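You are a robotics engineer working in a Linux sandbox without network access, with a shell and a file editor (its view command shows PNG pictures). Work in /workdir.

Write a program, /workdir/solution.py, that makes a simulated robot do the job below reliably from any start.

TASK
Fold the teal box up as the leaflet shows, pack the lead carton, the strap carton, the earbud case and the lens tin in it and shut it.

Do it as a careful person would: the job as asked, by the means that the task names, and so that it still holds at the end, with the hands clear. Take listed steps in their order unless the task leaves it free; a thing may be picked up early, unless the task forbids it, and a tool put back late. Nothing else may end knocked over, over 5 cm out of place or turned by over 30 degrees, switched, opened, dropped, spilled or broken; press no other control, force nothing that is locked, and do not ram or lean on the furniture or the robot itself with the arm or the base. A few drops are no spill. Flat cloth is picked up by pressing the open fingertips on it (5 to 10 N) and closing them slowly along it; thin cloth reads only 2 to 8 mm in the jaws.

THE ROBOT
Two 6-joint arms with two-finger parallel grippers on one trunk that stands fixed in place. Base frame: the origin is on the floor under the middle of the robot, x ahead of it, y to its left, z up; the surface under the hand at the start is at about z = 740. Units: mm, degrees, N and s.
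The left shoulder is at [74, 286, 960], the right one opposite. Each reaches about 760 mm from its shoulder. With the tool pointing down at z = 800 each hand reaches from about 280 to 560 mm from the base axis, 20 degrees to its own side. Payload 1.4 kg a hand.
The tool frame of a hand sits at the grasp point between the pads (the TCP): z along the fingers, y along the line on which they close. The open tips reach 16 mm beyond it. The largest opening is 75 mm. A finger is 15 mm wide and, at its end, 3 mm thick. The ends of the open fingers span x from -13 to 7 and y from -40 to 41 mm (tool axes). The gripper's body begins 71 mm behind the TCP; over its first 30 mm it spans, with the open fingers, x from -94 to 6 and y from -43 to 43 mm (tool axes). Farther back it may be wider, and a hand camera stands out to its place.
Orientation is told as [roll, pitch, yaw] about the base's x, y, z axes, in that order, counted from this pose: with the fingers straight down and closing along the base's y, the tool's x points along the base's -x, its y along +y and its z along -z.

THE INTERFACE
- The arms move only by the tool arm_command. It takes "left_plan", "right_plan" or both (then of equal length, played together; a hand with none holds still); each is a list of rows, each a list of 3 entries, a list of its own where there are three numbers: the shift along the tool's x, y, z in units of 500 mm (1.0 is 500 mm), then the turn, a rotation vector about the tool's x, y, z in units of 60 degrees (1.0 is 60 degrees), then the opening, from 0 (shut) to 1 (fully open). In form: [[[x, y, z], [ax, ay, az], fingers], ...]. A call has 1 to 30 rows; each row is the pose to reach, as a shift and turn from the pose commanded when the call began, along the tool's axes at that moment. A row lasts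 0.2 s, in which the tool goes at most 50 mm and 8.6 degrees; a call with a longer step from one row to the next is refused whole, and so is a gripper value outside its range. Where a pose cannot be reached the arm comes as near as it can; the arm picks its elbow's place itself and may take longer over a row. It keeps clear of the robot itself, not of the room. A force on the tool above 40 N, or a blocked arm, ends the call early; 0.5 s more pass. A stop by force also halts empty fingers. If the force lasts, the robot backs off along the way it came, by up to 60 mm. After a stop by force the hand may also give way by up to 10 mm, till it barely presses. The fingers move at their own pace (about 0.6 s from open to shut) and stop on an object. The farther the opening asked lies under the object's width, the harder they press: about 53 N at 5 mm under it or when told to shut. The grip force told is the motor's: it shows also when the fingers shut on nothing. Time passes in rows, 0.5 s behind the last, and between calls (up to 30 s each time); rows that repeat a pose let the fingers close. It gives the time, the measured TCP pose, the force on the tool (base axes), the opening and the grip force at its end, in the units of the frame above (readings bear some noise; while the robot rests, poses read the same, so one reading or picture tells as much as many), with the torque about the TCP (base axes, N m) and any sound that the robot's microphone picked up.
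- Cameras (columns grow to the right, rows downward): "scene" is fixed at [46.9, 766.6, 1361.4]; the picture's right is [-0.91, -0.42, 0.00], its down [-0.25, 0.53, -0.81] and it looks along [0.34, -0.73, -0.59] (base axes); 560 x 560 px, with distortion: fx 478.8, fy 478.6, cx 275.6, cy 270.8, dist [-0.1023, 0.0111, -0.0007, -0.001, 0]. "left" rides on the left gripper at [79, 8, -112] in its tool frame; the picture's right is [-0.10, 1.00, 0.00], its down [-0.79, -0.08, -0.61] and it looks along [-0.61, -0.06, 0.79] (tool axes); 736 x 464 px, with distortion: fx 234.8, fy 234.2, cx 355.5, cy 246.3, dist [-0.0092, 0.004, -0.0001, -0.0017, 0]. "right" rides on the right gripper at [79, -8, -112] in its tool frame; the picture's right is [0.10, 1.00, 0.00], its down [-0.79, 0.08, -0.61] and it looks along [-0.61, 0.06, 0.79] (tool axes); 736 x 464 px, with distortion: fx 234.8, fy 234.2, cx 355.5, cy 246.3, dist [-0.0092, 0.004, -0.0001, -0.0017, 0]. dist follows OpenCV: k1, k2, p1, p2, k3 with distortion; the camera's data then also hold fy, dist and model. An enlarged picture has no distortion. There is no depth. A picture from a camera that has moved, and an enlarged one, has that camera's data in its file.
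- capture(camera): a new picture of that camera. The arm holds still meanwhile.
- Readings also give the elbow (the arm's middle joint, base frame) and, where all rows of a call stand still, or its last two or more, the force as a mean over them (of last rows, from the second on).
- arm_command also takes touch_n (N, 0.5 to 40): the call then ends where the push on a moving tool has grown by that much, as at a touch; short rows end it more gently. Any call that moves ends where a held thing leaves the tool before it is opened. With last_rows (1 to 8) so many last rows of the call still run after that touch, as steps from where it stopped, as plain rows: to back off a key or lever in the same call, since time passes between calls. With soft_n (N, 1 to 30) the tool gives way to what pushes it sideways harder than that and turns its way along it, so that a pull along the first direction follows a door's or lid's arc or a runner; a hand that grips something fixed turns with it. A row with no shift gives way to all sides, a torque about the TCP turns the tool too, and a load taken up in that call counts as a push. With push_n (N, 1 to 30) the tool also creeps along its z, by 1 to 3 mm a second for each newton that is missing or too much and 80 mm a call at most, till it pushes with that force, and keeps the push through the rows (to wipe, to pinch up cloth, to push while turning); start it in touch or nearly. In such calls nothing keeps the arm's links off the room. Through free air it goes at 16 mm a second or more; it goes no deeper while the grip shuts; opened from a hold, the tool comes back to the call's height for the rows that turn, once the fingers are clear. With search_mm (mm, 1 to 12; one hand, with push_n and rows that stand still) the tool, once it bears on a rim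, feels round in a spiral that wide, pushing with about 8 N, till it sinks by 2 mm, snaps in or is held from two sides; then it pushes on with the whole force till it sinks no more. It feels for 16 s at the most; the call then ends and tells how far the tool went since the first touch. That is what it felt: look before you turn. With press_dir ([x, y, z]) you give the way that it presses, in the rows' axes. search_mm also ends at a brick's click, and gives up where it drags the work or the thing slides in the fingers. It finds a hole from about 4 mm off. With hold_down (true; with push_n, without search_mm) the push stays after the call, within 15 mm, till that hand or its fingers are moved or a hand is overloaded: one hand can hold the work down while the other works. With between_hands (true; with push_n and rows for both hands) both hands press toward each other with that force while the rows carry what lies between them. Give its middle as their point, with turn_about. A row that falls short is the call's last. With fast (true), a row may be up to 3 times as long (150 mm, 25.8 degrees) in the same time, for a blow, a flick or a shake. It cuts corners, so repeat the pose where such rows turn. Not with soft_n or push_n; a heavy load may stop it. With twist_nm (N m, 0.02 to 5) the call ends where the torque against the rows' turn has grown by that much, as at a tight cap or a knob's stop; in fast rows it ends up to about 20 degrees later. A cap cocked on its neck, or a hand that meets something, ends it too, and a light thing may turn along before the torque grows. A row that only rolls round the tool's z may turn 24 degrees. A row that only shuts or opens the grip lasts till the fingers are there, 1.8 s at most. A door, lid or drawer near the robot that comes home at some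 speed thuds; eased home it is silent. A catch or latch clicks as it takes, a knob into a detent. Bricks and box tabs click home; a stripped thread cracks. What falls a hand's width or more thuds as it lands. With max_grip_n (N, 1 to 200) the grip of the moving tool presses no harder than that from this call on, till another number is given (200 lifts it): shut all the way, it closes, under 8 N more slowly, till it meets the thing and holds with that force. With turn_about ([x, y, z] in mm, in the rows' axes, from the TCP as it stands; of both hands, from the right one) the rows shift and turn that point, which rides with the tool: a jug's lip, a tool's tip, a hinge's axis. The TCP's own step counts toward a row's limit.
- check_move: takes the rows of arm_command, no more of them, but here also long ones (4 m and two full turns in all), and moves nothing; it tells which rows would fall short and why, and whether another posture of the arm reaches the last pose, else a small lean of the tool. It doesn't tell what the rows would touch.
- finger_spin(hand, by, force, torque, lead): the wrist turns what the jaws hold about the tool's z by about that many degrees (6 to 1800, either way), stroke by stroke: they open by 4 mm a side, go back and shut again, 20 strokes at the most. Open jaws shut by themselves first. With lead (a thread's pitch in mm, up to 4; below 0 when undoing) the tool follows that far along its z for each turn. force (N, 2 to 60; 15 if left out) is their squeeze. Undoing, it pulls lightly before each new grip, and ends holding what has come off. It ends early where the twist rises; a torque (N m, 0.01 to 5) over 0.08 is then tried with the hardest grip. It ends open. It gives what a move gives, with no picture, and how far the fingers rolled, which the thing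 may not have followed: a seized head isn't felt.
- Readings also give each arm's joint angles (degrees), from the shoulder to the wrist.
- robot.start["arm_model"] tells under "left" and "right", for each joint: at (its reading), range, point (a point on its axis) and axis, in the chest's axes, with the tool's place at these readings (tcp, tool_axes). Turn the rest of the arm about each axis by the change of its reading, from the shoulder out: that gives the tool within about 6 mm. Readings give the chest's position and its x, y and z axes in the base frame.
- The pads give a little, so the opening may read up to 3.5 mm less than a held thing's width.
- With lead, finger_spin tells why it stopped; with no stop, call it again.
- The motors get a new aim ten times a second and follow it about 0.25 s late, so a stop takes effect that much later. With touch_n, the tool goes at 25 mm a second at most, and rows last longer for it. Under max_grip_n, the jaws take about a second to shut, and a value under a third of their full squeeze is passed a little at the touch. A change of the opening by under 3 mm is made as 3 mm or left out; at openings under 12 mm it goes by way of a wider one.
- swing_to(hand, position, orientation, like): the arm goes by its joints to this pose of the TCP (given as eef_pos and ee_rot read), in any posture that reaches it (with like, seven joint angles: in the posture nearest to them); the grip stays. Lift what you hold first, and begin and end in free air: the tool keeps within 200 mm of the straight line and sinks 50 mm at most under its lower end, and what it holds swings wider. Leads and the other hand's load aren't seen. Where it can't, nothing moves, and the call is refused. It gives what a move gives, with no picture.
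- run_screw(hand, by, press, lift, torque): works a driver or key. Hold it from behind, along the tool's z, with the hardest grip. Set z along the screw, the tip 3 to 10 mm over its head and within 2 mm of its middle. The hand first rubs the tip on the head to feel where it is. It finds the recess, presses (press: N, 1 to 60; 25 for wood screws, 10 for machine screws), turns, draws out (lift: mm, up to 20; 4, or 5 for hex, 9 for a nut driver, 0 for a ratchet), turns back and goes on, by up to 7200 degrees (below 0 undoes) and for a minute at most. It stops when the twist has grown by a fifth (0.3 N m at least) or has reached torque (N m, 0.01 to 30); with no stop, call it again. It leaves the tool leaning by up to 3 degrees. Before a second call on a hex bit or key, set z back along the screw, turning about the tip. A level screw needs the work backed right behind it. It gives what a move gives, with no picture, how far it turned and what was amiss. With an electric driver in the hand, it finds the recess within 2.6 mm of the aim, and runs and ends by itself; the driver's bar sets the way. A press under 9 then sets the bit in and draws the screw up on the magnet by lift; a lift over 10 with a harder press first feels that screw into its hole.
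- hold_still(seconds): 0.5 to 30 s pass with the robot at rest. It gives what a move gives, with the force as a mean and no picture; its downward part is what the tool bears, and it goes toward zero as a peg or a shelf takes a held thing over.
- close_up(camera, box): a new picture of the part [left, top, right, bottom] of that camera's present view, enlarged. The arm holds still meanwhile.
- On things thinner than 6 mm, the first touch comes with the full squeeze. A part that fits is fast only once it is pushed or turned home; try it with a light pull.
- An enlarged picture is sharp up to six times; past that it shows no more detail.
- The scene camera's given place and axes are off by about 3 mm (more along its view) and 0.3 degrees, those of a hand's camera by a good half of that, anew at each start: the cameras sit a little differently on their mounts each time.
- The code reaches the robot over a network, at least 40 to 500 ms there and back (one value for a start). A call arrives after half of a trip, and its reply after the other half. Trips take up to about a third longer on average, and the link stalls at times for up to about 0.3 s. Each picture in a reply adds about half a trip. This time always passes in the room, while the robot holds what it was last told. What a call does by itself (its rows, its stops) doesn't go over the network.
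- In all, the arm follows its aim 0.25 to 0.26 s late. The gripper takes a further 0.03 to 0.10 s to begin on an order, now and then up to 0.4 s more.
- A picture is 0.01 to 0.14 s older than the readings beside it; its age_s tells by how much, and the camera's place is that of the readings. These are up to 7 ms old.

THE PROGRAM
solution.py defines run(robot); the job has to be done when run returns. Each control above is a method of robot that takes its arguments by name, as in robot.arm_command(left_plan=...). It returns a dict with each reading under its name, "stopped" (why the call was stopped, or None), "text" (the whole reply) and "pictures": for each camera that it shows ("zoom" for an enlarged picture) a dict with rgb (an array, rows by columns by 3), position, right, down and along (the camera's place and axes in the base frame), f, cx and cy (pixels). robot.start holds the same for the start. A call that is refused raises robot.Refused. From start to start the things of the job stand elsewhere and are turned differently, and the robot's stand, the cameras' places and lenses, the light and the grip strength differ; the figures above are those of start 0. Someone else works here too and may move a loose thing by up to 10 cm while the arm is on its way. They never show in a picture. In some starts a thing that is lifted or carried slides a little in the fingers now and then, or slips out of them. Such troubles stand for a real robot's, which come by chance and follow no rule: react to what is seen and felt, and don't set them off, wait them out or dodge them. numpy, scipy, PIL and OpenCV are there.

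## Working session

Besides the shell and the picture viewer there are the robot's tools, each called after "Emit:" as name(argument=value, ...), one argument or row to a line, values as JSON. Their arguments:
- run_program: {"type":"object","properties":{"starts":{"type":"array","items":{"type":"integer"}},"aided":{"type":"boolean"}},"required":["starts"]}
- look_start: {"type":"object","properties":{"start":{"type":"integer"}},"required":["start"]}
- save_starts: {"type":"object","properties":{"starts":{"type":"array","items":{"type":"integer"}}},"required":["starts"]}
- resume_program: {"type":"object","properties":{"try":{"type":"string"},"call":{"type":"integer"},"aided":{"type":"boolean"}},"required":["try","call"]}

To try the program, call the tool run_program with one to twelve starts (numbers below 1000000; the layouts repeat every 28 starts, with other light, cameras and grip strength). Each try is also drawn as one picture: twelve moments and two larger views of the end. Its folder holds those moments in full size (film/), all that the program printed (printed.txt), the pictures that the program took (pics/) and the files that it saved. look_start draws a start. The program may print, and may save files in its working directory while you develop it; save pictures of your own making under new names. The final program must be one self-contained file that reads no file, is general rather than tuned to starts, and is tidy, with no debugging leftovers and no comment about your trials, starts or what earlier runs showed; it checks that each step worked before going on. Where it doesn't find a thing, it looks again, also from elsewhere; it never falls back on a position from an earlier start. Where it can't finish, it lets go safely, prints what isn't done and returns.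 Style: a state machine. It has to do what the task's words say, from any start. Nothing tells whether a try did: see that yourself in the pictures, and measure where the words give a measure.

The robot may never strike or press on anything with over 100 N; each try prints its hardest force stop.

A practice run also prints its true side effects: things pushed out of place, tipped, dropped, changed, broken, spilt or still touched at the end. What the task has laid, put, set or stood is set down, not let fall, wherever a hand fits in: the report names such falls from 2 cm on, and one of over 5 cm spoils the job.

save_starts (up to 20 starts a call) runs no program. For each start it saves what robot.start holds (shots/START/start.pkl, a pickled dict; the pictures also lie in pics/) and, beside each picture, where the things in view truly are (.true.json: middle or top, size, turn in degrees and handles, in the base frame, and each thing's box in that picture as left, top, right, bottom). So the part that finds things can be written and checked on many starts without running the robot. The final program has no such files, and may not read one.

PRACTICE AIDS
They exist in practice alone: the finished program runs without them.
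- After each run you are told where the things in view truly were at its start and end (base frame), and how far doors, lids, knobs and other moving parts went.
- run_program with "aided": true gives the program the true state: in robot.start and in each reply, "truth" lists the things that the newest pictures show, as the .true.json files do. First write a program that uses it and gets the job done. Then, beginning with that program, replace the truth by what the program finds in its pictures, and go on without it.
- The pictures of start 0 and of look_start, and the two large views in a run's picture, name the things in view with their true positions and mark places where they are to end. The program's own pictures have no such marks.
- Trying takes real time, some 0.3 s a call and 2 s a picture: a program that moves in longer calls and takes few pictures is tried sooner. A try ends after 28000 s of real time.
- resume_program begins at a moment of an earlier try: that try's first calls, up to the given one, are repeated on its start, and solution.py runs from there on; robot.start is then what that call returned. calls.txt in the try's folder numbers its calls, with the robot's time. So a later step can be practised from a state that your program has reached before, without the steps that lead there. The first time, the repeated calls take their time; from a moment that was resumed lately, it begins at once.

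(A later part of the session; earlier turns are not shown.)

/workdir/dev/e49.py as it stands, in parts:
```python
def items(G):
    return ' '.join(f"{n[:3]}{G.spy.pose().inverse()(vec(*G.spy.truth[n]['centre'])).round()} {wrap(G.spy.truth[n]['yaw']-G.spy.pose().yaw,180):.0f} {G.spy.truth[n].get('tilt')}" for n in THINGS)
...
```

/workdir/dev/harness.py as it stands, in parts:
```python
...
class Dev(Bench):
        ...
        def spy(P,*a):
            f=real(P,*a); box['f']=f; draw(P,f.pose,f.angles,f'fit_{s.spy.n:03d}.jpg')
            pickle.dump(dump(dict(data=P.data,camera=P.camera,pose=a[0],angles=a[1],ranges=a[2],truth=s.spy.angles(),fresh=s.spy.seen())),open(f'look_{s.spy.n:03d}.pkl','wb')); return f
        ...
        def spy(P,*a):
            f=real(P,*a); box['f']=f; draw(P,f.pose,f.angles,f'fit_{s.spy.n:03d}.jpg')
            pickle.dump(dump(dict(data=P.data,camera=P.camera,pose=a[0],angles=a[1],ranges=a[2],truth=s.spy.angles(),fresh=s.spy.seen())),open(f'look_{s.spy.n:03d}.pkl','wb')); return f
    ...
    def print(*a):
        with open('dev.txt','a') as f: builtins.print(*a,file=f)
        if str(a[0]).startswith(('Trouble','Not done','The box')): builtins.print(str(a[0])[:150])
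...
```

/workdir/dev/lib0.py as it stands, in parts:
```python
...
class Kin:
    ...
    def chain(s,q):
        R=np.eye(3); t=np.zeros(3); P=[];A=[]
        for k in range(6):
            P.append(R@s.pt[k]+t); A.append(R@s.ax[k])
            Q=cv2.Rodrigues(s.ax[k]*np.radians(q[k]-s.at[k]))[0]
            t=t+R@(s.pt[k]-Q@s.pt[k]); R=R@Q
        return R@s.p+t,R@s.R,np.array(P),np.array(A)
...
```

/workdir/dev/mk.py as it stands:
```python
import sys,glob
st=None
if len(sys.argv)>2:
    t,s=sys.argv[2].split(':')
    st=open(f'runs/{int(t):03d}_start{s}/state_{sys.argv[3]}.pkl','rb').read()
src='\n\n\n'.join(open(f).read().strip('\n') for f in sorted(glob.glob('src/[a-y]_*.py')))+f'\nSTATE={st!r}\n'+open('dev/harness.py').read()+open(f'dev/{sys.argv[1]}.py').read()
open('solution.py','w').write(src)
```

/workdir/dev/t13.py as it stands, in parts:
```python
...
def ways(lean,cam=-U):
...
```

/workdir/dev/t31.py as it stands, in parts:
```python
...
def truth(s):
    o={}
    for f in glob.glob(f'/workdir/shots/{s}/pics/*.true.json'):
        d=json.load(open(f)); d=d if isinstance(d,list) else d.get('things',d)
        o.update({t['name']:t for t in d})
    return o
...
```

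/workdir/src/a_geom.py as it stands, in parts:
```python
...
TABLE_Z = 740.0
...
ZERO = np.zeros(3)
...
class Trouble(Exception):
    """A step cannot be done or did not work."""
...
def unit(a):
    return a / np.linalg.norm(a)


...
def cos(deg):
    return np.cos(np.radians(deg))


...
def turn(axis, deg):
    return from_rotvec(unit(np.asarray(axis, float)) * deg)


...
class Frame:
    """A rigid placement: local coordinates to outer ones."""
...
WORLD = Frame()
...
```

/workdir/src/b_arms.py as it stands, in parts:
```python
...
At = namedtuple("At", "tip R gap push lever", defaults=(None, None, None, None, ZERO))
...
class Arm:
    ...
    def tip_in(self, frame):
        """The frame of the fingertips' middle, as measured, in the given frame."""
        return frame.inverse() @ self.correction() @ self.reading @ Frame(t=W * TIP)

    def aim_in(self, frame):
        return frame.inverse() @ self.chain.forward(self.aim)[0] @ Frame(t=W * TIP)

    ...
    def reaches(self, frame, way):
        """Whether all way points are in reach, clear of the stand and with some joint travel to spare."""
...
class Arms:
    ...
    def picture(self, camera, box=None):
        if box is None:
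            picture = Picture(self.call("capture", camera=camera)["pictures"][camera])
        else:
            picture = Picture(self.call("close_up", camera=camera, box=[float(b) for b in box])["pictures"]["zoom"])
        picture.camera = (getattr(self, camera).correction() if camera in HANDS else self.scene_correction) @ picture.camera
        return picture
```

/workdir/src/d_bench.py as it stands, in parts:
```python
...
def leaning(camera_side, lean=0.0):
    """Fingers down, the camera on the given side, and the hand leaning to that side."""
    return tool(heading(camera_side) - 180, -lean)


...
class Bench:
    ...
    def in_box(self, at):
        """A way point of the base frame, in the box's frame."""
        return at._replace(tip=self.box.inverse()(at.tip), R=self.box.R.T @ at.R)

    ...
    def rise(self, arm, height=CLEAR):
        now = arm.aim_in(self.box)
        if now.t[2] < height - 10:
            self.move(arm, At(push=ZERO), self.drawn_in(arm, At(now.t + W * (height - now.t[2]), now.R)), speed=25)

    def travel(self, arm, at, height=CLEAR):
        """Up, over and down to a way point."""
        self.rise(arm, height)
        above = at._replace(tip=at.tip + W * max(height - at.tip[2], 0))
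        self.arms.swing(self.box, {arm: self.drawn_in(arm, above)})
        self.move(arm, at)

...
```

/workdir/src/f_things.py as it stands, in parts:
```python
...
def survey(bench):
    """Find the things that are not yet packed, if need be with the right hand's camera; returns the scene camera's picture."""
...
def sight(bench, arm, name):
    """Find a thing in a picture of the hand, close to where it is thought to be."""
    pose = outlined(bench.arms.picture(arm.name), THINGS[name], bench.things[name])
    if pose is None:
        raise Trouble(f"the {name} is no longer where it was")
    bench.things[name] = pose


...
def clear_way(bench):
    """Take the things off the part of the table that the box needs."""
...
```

View /workdir/tmp/a.png

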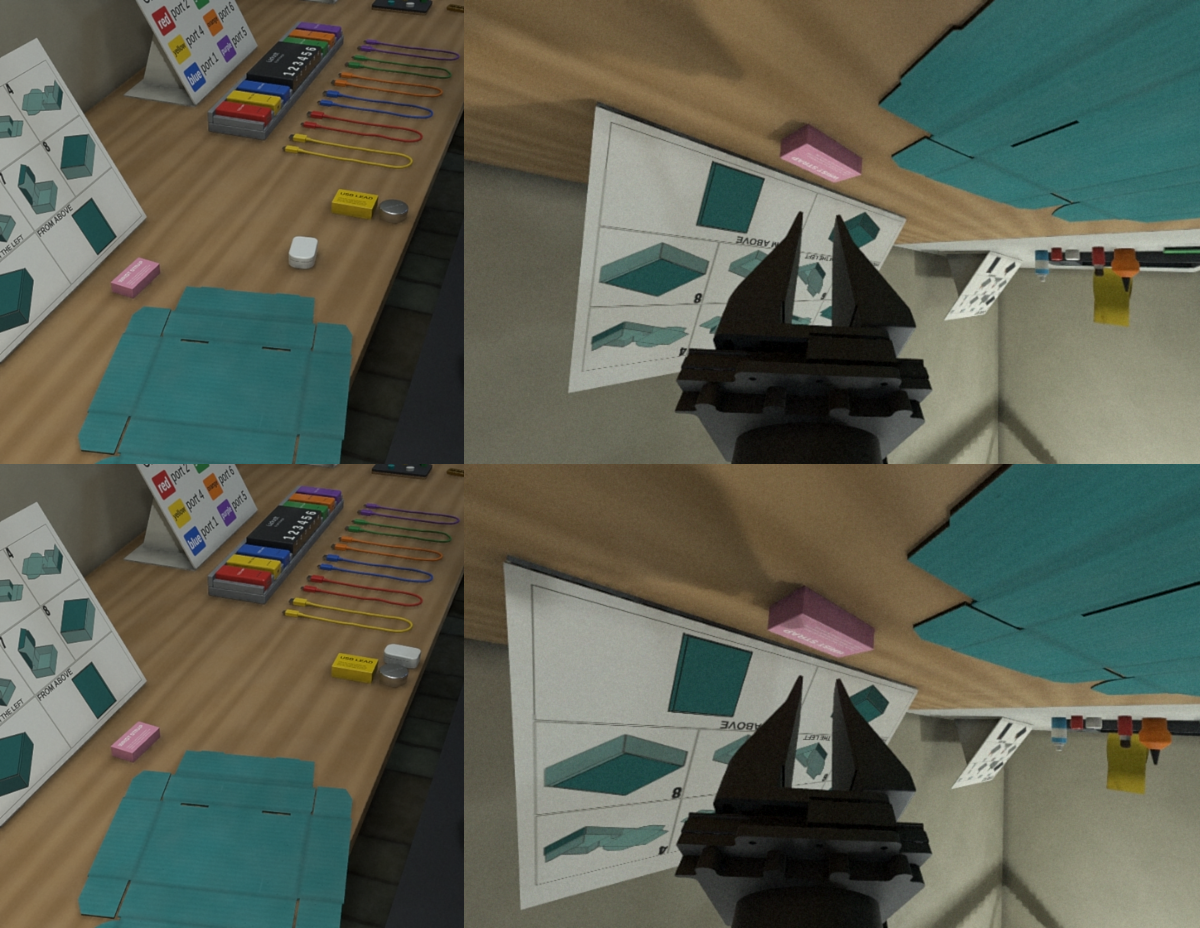

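```bash
cd /workdir && cat > dev/e57.py <<'E'
def run(robot):
    G=Dev(robot); real=G.arms.move
    def move(frame,ways,**o):
        (arm,way),=ways.items()
        if len(way)!=5: return real(frame,ways,**o)
        over,on,push,end,off=way
        for n,at in [('over',over),('on',on),('push',push)]+[('pull',At(on.tip+(end.tip-on.tip)*s)) for s in (.04,.08,.15,.3)]:
            real(frame,{arm:[at]},**o); G.arms.picture('right'); t=G.spy.truth['strap carton']
            print(G.spy.n,n,'tip',arm.tip_in(WORLD).t,'aim',arm.aim_in(WORLD).t,'F',arm.force,'thing',t['centre'],t.get('tilt'),'seen',G.things['strap carton'].t)
        raise Trouble('enough')
    G.arms.move=move
    try: clear_way(G)
    except Trouble as t: print(t)
E
python3 dev/mk.py e57 109:44 230
```

```text
(no output)
```

Emit:
resume_program(
  try="109_start44",
  call=230,
  aided=true,
)

```text
start 44: the program ran to its end; ended at 570 s after 28 calls; force stops 0; side effects: none; picture: runs/116_start44/film.png
truly, at the start (base frame, mm): teal box middle [389.0, 210.0, 742.0], turned 11.0 degrees; lead carton middle [424.0, -203.0, 750.0], turned 160.0 degrees; teal box inside top [389.0, 212.0, 743.0], turned 11.0 degrees; strap carton middle [587.0, 56.0, 748.0], turned -97.0 degrees; earbud case middle [383.0, -83.0, 750.0], turned 99.0 degrees; lens tin middle [317.0, -201.0, 749.0], turned -45.0 degrees; teal box front wall middle [409.0, 109.0, 742.0], turned to 0.0 degrees (shut 90.0, open 0.0); teal box left side middle [268.0, 186.0, 742.0], turned to -0.0 degrees (shut 90.0, open 0.0); teal box left front ear middle [289.0, 85.0, 742.0], turned to -0.0 degrees (shut 90.0, open 0.0); teal box wall top middle [415.0, 79.0, 742.0], turned to -0.0 degrees (shut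 90.0, open 0.0); yellow lead middle [387.0, -435.0, 742.0]; teal box inner wall middle [421.0, 50.0, 742.0], turned to 0.0 degrees (shut 90.0, open 0.0); teal box back wall middle [369.0, 311.0, 742.0], turned to -0.1 degrees (shut 90.0, open 0.0); teal box left back ear middle [248.0, 286.0, 742.0], turned to -0.0 degrees (shut 90.0, open 0.0); teal box right side middle [510.0, 234.0, 742.0], turned to -0.0 degrees (shut 90.0, open 0.0); teal box right front ear middle [530.0, 133.0, 742.0], turned to -0.0 degrees (shut 90.0, open 0.0)
truly, at the end (base frame, mm): teal box middle [389.0, 210.0, 742.0], turned 11.0 degrees; lead carton middle [348.0, -248.0, 750.0], turned -179.0 degrees; teal box inside top [389.0, 212.0, 743.0], turned 11.0 degrees; strap carton middle [587.0, 57.0, 748.0], turned -97.0 degrees; earbud case middle [285.0, -311.0, 750.0], turned -3.0 degrees; lens tin middle [284.0, -249.0, 749.0], turned 44.0 degrees; teal box inner wall middle [421.0, 50.0, 742.0], turned to 0.0 degrees (shut 90.0, open 0.0); teal box wall top middle [415.0, 79.0, 742.0], turned to -0.0 degrees (shut 90.0, open 0.0); teal box right front ear middle [530.0, 133.0, 742.0], turned to -0.0 degrees (shut 90.0, open 0.0); teal box front wall middle [409.0, 109.0, 742.0], turned to 0.0 degrees (shut 90.0, open 0.0); teal box right side middle [510.0, 234.0, 742.0], turned to -0.0 degrees (shut 90.0, open 0.0); teal box left front ear middle [289.0, 85.0, 742.0], turned to -0.0 degrees (shut 90.0, open 0.0); leaflet middle [754.0, 102.0, 873.0], turned -92.0 degrees; teal box left side middle [268.0, 186.0, 742.0], turned to -0.0 degrees (shut 90.0, open 0.0); teal box right back ear middle [489.0, 335.0, 742.0], turned to -0.0 degrees (shut 90.0, open 0.0); teal box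 back wall middle [369.0, 311.0, 742.0], turned to -0.1 degrees (shut 90.0, open 0.0)
truly, parts that move: teal box front wall turns from 90 (shut) to 0 (open) degrees: 0 at the start, 0 to 0 on the way, 0 at the end; teal box left side turns from 90 (shut) to 0 (open) degrees: -0 at the start, -0 to -0 on the way, -0 at the end; teal box left front ear turns from 90 (shut) to 0 (open) degrees: -0 at the start, -0 to -0 on the way, -0 at the end; teal box wall top turns from 90 (shut) to 0 (open) degrees: -0 at the start, -0 to -0 on the way, -0 at the end; teal box inner wall turns from 90 (shut) to 0 (open) degrees: 0 at the start, 0 to 0 on the way, 0 at the end; teal box back wall turns from 90 (shut) to 0 (open) degrees: -0.1 at the start, -0.1 to -0.1 on the way, -0.1 at the end; teal box left back ear turns from 90 (shut) to 0 (open) degrees: -0 at the start, -0 to -0 on the way, -0 at the end; teal box right side turns from 90 (shut) to 0 (open) degrees: -0 at the start, -0 to -0 on the way, -0 at the end
     seen stra 0.98 lead 0.96 earb 0.74
     seen stra 0.96 lens 0.88 lead 0.84 lens 0.76 earb 0.76 earb 0.68 earb 0.67
     seen stra 0.97 earb 0.87 lens 0.73
     rake strap carton 0 [42.  0. 20.] [-131.4 -182.7    0. ]
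     sight 99.1 100.0 5.5 -2.0 -0.5
     sight 96.7 100.0 0.0 5.0 0.5
246 over tip [600.2  76.4 778.4] aim [599.7  75.3 773.5] F [-5.3 -4.   1.1] thing [587.0, 57.0, 748.0] 0 seen [599.7  75.3 740. ]
248 on tip [597.3  74.8 762.2] aim [599.6  75.3 761.5] F [-1.8 -1.   1.7] thing [587.0, 57.0, 748.0] 0 seen [599.7  75.3 740. ]
250 push tip [597.6  74.  759.6] aim [599.6  75.3 761.5] F [-3.2 -1.8  7.3] thing [587.0, 57.0, 748.0] 0 seen [599.7  75.3 740. ]
252 pull tip [594.9  69.6 759.7] aim [594.3  68.  761.5] F [4.  3.1 4.7] thing [587.0, 57.0, 748.0] 0 seen [599.7  75.3 740. ]
254 pull tip [589.7  60.3 759.7] aim [589.1  60.7 761.5] F [4.  2.1 5. ] thing [587.0, 57.0, 748.0] 0 seen [599.7  75.3 740. ]
256 pull tip [568.   40.4 742.9] aim [580.   47.9 761.5] F [1.1 0.7 4.3] thing [587.0, 57.0, 748.0] 0 seen [599.7  75.3 740. ]
258 pull tip [549.9  20.4 742.7] aim [560.2  20.5 761.5] F [4.3 4.3 0.3] thing [587.0, 57.0, 748.0] 0 seen [599.7  75.3 740. ]
enough
```

```bash
cd /workdir && cat > dev/e58.py <<'E'
def run(robot):
    G=Dev(robot); arm=G.right; name='strap carton'
    survey(G); shoulder=arm.chain.points[0]*(1,1,0)+W*TABLE_Z
    for slope,roll,gap,force in ((42,0,0.,6),(42,0,20.,2.5),(40,-90,0.,6),(30,-90,0.,6),(24,-90,0.,6),(48,0,20.,6),(44,-45,0.,6),(38,-45,0.,6)):
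        outward=unit(G.things[name].t-shoulder); pull=-outward*14
        def way():
            R=leaning(-outward,0)@turn(V,slope-90)@turn(W,roll)
            top=G.things[name].t+W*(17+(2 if roll else 6*cos(slope)))
            return [At(top-outward*50+W*60,R,gap),At(top-outward*15+W*25,R),At(top+W*12,R),At(top,R),At(top+pull,R)]
        if not arm.reaches(WORLD,way()): print(slope,roll,'no reach'); continue
        G.travel(arm,G.in_box(way()[0])); sight(G,arm,name); b=G.spy.truth[name]['centre']
        *_,over,on,end=way()
        G.arms.move(WORLD,{arm:[over,on,At(push=-W*force)]},speed=8); t0=arm.tip_in(WORLD).t; F=arm.force
        G.arms.move(WORLD,{arm:[end]},speed=8); t1=arm.tip_in(WORLD).t
        G.arms.move(WORLD,{arm:[At(push=ZERO)]}); G.rise(arm,80); G.travel(arm,G.in_box(way()[0])); G.arms.picture('right')
        a=G.spy.truth[name]['centre']; print(slope,roll,gap,force,'tip',t0,t1-t0,'F',F,'moved',np.subtract(a,b))
        G.things[name]=Frame(t=np.subtract(a,b))@G.things[name]
E
python3 dev/mk.py e58 109:44 230
```

```text
(no output)
```

Emit:
resume_program(
  try="109_start44",
  call=230,
  aided=true,
)

```text
start 44: the program ran to its end; ended at 679 s after 104 calls; force stops 0; side effects: none; picture: runs/117_start44/film.png
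truly, at the start (base frame, mm): teal box middle [389.0, 210.0, 742.0], turned 11.0 degrees; lead carton middle [424.0, -203.0, 750.0], turned 160.0 degrees; teal box inside top [389.0, 212.0, 743.0], turned 11.0 degrees; strap carton middle [587.0, 56.0, 748.0], turned -97.0 degrees; earbud case middle [383.0, -83.0, 750.0], turned 99.0 degrees; lens tin middle [317.0, -201.0, 749.0], turned -45.0 degrees; teal box front wall middle [409.0, 109.0, 742.0], turned to 0.0 degrees (shut 90.0, open 0.0); teal box left side middle [268.0, 186.0, 742.0], turned to -0.0 degrees (shut 90.0, open 0.0); teal box left front ear middle [289.0, 85.0, 742.0], turned to -0.0 degrees (shut 90.0, open 0.0); teal box wall top middle [415.0, 79.0, 742.0], turned to -0.0 degrees (shut 90.0, open 0.0); yellow lead middle [387.0, -435.0, 742.0]; teal box inner wall middle [421.0, 50.0, 742.0], turned to 0.0 degrees (shut 90.0, open 0.0); teal box back wall middle [369.0, 311.0, 742.0], turned to -0.1 degrees (shut 90.0, open 0.0); teal box left back ear middle [248.0, 286.0, 742.0], turned to -0.0 degrees (shut 90.0, open 0.0); teal box right side middle [510.0, 234.0, 742.0], turned to -0.0 degrees (shut 90.0, open 0.0); teal box right front ear middle [530.0, 133.0, 742.0], turned to -0.0 degrees (shut 90.0, open 0.0)
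truly, at the end (base frame, mm): teal box middle [389.0, 210.0, 742.0], turned 11.0 degrees; lead carton middle [348.0, -248.0, 750.0], turned -179.0 degrees; teal box inside top [389.0, 212.0, 743.0], turned 11.0 degrees; strap carton middle [561.0, 39.0, 748.0], turned -96.0 degrees; earbud case middle [285.0, -311.0, 750.0], turned -3.0 degrees; lens tin middle [284.0, -249.0, 749.0], turned 44.0 degrees; teal box inner wall middle [421.0, 50.0, 742.0], turned to 0.0 degrees (shut 90.0, open 0.0); teal box wall top middle [415.0, 79.0, 742.0], turned to -0.0 degrees (shut 90.0, open 0.0); teal box right front ear middle [530.0, 133.0, 742.0], turned to -0.0 degrees (shut 90.0, open 0.0); teal box front wall middle [409.0, 109.0, 742.0], turned to 0.0 degrees (shut 90.0, open 0.0); teal box right side middle [510.0, 234.0, 742.0], turned to -0.0 degrees (shut 90.0, open 0.0); teal box left front ear middle [289.0, 85.0, 742.0], turned to -0.0 degrees (shut 90.0, open 0.0); leaflet middle [754.0, 102.0, 873.0], turned -92.0 degrees; teal box left side middle [268.0, 186.0, 742.0], turned to -0.0 degrees (shut 90.0, open 0.0); teal box right back ear middle [489.0, 335.0, 742.0], turned to -0.0 degrees (shut 90.0, open 0.0); teal box back wall middle [369.0, 311.0, 742.0], turned to -0.1 degrees (shut 90.0, open 0.0)
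truly, parts that move: teal box front wall turns from 90 (shut) to 0 (open) degrees: 0 at the start, 0 to 0 on the way, 0 at the end; teal box left side turns from 90 (shut) to 0 (open) degrees: -0 at the start, -0 to -0 on the way, -0 at the end; teal box left front ear turns from 90 (shut) to 0 (open) degrees: -0 at the start, -0 to -0 on the way, -0 at the end; teal box wall top turns from 90 (shut) to 0 (open) degrees: -0 at the start, -0 to -0 on the way, -0 at the end; teal box inner wall turns from 90 (shut) to 0 (open) degrees: 0 at the start, 0 to 0 on the way, 0 at the end; teal box back wall turns from 90 (shut) to 0 (open) degrees: -0.1 at the start, -0.1 to -0.1 on the way, -0.1 at the end; teal box left back ear turns from 90 (shut) to 0 (open) degrees: -0 at the start, -0 to -0 on the way, -0 at the end; teal box right side turns from 90 (shut) to 0 (open) degrees: -0 at the start, -0 to -0 on the way, -0 at the end
     seen stra 0.98 lead 0.96 earb 0.75
     seen stra 0.96 lens 0.88 lead 0.85 earb 0.75 lens 0.75 earb 0.67 stra 0.64 earb 0.63
     seen stra 0.96 earb 0.87 lens 0.73
     sight 99.3 100.0 4.5 -1.5 -2.0
42 0 0.0 6 tip [602.5  74.  759.9] [-9.4 -6.6  0.3] F [-3.9 -2.6  7.8] moved [0. 0. 0.]
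     sight 99.3 100.0 3.2 1.5 1.0
42 0 20.0 2.5 tip [601.3  75.1 760.7] [-7.  -5.1  0.4] F [-2.8 -1.9  3.8] moved [0. 0. 0.]
     sight 94.5 100.0 1.5 -1.8 0.0
40 -90 0.0 6 tip [601.3  77.8 755.5] [-8.5 -4.1  0.8] F [-4.1 -2.2  8. ] moved [-2. -2.  0.]
     sight 94.9 100.0 0.5 0.5 0.0
30 -90 0.0 6 tip [598.2  77.9 754.9] [-9.3 -6.3  0.9] F [-4.7 -3.4  7.2] moved [-9. -5.  0.]
     sight 95.8 100.0 -1.0 -0.5 0.0
24 -90 0.0 6 tip [591.6  72.1 754.4] [-11.2  -7.1   0.8] F [-4.7 -2.4  7.9] moved [-10.  -7.   0.]
     sight 97.1 100.0 -4.2 0.5 0.0
48 0 20.0 6 tip [578.6  58.3 759.1] [-3.  -2.1  0.6] F [-0.6 -0.1  9.4] moved [-5. -3.  0.]
     sight 96.9 100.0 2.5 -1.0 2.0
44 -45 0.0 6 tip [576.4  57.  758.4] [-5.5 -4.2  0.4] F [-4.6 -1.9  8.4] moved [1. 0. 0.]
     sight 98.2 100.0 0.0 1.0 -2.0
38 -45 0.0 6 tip [577.   60.6 758.7] [-7.6 -5.1  0.3] F [-2.6 -2.   7.1] moved [-1. -1.  0.]
```

```bash
cd /workdir && cat dev/dry.py; cat dev/dryall.sh; cat dev/load.py; cat dev/t53.py; cat dev/full.py dev/part.py; sed -n '/lock the front/,/crease the back/p' runs/109_start50/dev.txt | grep -v "seen\|sight" | cut -c1-150 | head -30
```

```text
"""kinematic dry run: the arms go where they aim, things follow; python3 dev/dry.py start..."""
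import os,sys
starts=[int(a) for a in sys.argv[1:] if a.isdigit()]; QUIET='-q' in sys.argv
__name__='x'; exec(open('/workdir/dev/t31.py').read())
if QUIET:
    def note(*a): pass
rows=[0]
def call(self,control,**a):
    rows[0]+=max([len(v)*.2+.7 for k,v in a.items() if k.endswith('_plan')]+[a.get('seconds',0)])
    for arm in (self.left,self.right):
        arm.joints=arm.aim; arm.reading=arm.chain.forward(arm.aim)[0]; arm.opening=max(arm.gap,2.0); arm.force=-arm.load[:3]
    self.clicks+=.2
    return {'stopped':None,'text':''}
def balls(arm,q):
    tcp,p,_=arm.chain.forward(q); segs=[(p[2],p[3],35),(p[3],tcp(vec(0,0,-100)),35),(tcp(vec(0,0,-70)),tcp.t,15),(tcp(vec(0,0,-112)),tcp(vec(79,0,-112)),20),(tcp(vec(0,0,-85)),tcp(vec(-70,0,-85)),30)]
    return np.array([(*(a+(b-a)*s),r) for a,b,r in segs for s in np.linspace(0,1,4)]),np.hypot(*(p[5]-p[0])[:2])
_play=Arms.play; NEAREST={}
def play(self,steps,**o):
    if '-c' in sys.argv:
      n=max(map(len,steps.values()))
      for k in list(range(0,n,3))+[n-1]:
        (a,r1),(b,r2)=(balls(arm,steps[arm][min(k,len(steps[arm])-1)][0] if arm in steps else arm.aim) for arm in (self.left,self.right))
        d=(np.linalg.norm(a[:,None,:3]-b[None,:,:3],axis=2)-a[:,None,3]-b[None,:,3]).min()
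        if d<35 or min(r1,r2)<70:
            key=(state,'/'.join(f.name for f in __import__('traceback').extract_stack()[-5:-1])); NEAREST[key]=min(NEAREST.get(key,(999,)),(round(d),round(min(r1,r2))))
    _play(self,steps,**o)
Arms.play=play
Arms.call=call; Arms.picture=lambda s,*a:None
Bench.check_grip=staticmethod(lambda *a:None)
Bench.look=lambda s,*a,**k:None
Bench.calibrate=lambda s:None
def _loc(s,*a,**k):
    if hasattr(s,'on'): s.box=Frame(s.box.R,s.box.t+.7*(s.box(s.tip(s.left))-s.on)*(1,1,0)); del s.on
    s.park(s.left,s.right)
Bench.locate=_loc
_po=Bench.press_on
def _press(s,arm,at,f):
    r=_po(s,arm,at,f)
    if sys._getframe(1).f_code.co_name=='slide': s.on=s.box(s.tip(arm))
    return r
Bench.press_on=_press
def survey(b):
    b.park(b.left,b.right); b.things={k:v for k,v in b.things.items() if k not in b.packed}; return b.scene
def sight(*a): pass
_pick=pick_up
def pick_up(b,arm,name,bearing,lean):
    LOG.append(f'{name[:4]}{lean}')
    try: _pick(b,arm,name,bearing,lean)
    except Trouble as t:
        if 'properly' not in str(t): raise
        b.arms.move(WORLD,{arm:[astride(b.things[name],bearing,lean,35)]})
def take_stock(b):
    b.travel(b.right, b.drawn_in(b.right, At(vec(0, 0, 100), leaning(NEAR, 5), OPEN)), 100)
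    b.packed={k for k,p in b.things.items() if (np.abs(b.box.inverse()(p.t))<(85,65,9)).all()}|b.packed
_rake=rake; _note=note
def rake(b,p,name):
    global note
    got=[]; note=lambda *a:got.append(a)
    try: _rake(b,p,name)
    finally: note=_note
    for a in got:
        if a[0]=='rake' and a[1]==name: b.things[name]=Frame(t=a[4]*(.4 if a[3][1] else 1))@b.things[name]; LOG.append(f'RAKE-{name[:4]}{a[2]}{a[3]}{a[4][:2].round()}')
def free_table(b,picture,name):
    shift=vec(*TABLE_REACH,0)-TABLE.t; free=FREE.copy()
    for o in card_outlines(b.angles): free[filled(free.shape,(b.box(o)+shift)[:,:2])]=0
    for key,pose in b.things.items():
        if key!=name: free[filled(free.shape,hull_of(pose(THINGS[key].outline*1.1)+shift))]=0
    return free
_free=open('/workdir/src/f_things.py').read(); _g=dict(globals()); exec(_free,_g)
_tuck=tuck_flap
def tuck_flap(b,t): _tuck(b,t); return True
ims=[]
for s in starts:
    class Fake: start=pickle.load(open(f'/workdir/shots/{s}/start.pkl','rb')); Refused=KeyError
    T=truth(s); G=Bench(Fake); b=T['teal box']; G.box=Frame.on_table(*b['centre'][:2],b['yaw']); rows[0]=0; LOG=[]
    G.things={n:Frame.on_table(*T[n]['centre'][:2],T[n]['yaw']) for n in THINGS}
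    FREE=_g['free_table'](G,G.scene,None); shift=vec(*TABLE_REACH,0)-TABLE.t
    for pose in G.things.values(): cv2.circle(FREE,tuple((pose.t+shift)[:2].astype(int)),46,1,-1)
    FREE|=cv2.dilate(np.uint8(G.scene.from_above(TABLE,TABLE_REACH)(G.scene.teal>.25)),np.ones((15,15)))
    ys=[t['centre'][1] for n,t in T.items() if 'plug' in n or n=='yellow lead']; lim=max(ys+[-520])+(20 if any(n=='yellow lead' for n in T) else 70)
    FREE[int(lim+shift[1]):,:int(600+shift[0])]=1; FREE[:int(lim+shift[1])]=0
    state='find the box'; tries=Counter()
    try:
        while state:
            STATES[state].action(G); G.locate(); tries[state]+=1
            if tries[state]>3: raise Trouble('again and again')
            if state=='turn the box round': G.angles['right side']=55
            if state=='find the box': FREE[:,:max(0,int(G.edge+shift[0]))]=0
            if state=='fold the near side wall': keep=dict(G.things)
            if not QUIET: print('==',state,round(rows[0]))
            state=following(G,state)
        for k,v in NEAREST.items(): print('   ',k,v)
        NEAREST.clear(); print(s,'ok edge',G.edge,round(lim),round(rows[0]),*LOG)
    except Trouble as t:
        import traceback; print(s,'edge',G.edge,'FAIL',state,t,[f'{f.name}' for f in traceback.extract_tb(t.__traceback__)][1:-1],*LOG)
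(python3 dev/dry.py -q 0 1 2 3 4 5 6 7 8 9 10 11 12 13 > tmp/d1.txt 2>&1 & python3 dev/dry.py -q 14 15 16 17 18 19 20 21 22 23 24 25 26 27 > tmp/d2.txt 2>&1; wait; cat tmp/d1.txt tmp/d2.txt | sed 's/lead8 stra8 earb8 lens14/./')
import glob,pickle,json,sys
for f in sorted(glob.glob('/workdir/src/[a-y]_*.py')): exec(compile(open(f).read(),f,'exec'))
STATE=None
exec(compile(open('/workdir/dev/harness.py').read(),'harness','exec'))
def state(tr,n):
    d=undump(pickle.load(open(glob.glob(f'/workdir/runs/{tr:03d}_*/state_{n}.pkl')[0],'rb')))
    G=Bench.__new__(Bench); G.__dict__.update(d); return G
exec(open('/workdir/dev/load.py').read())
import sys,glob,time
from multiprocessing import Pool
R={'front':(0,94),'back':(0,92),'lid':(-10,100),'left wing':(-10,110),'right wing':(-10,110),'flap':(-10,100)}
def one(f):
    d=undump(pickle.load(open(f,'rb'))); P=Picture(d['data']); P.camera=d['camera']
    t=time.time(); fit=measure_box(P,d['pose'],d['angles'],R); t=time.time()-t
    tr=d['truth']
    return f"{f[10:]:28} k{d['k']} {fit.matched:3} {fit.share:.2f} {t:.0f}s "+' '.join(f"{short(n)}={fit.angles[n]:.0f}/{tr[n]:.0f}{'' if n in d['fresh'] else '?'}{'!!' if abs(fit.angles[n]-tr[n])>8 and n in d['fresh'] else ''}" for n in R)
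fs=[f for s in sys.argv[1:] for f in sorted(glob.glob(f'runs/109_start{s}/view_*.pkl'))]
with Pool(2) as p:
    for l in p.imap(one,fs): print(l)
def run(robot): full(robot)
def run(robot): full(robot,last='turn the far back ear in')
== lock the front wall [497] t=1164
     pinched 0.0
     press 14 [-70.1 -67.8  63.5] [ 9.5 -3.  30.2] 12.6 0
     press 20 [-73.5 -70.1  61.7] [12.2 -1.3 34.6] 12.6 0
Trouble in 'lock the front wall': a move ended early: stopped in row 4 (right hand): the arm was blocked (hand on something outside); the commanded po
[531] S 0.91 [383  17] -7 err [-4.  9.] 1 front=47 inner=37 | off 
== lock the front wall [531] t=1250
     pinched 21.3
Trouble in 'lock the front wall': a move ended early: stopped in row 7 (right hand): the force on the tool passed its limit at 40 N (the readings are 
[561] S 0.87 [389  18] -5 err [-4. 10.] 1 front=29 inner=113 | off 
== fold the front wall [561] t=1335
     front 110 16
     taken 14 0.0 41.4 [ 1.2  0.3 -1.1]
Trouble in 'fold the front wall': the right hand has not got the card between its pads.
[584] S 0.95 [389  19] -5 err [-3.  9.] 1 front=44 inner=71 | off 
== lock the front wall [584] t=1401
     pinched 8.0
     press 14 [-62.2 -74.6  24.7] [-1.8 -1.  21.6] 13.3 0
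     press 20 [-63.6 -77.   22.3] [-1.8 -1.8 25.4] 12.6 2
[613] S 0.78 [390  18] -5 err [-3. 10.] 1 front=87 inner=102 | off 
== crease the back wall [613] t=1478
```

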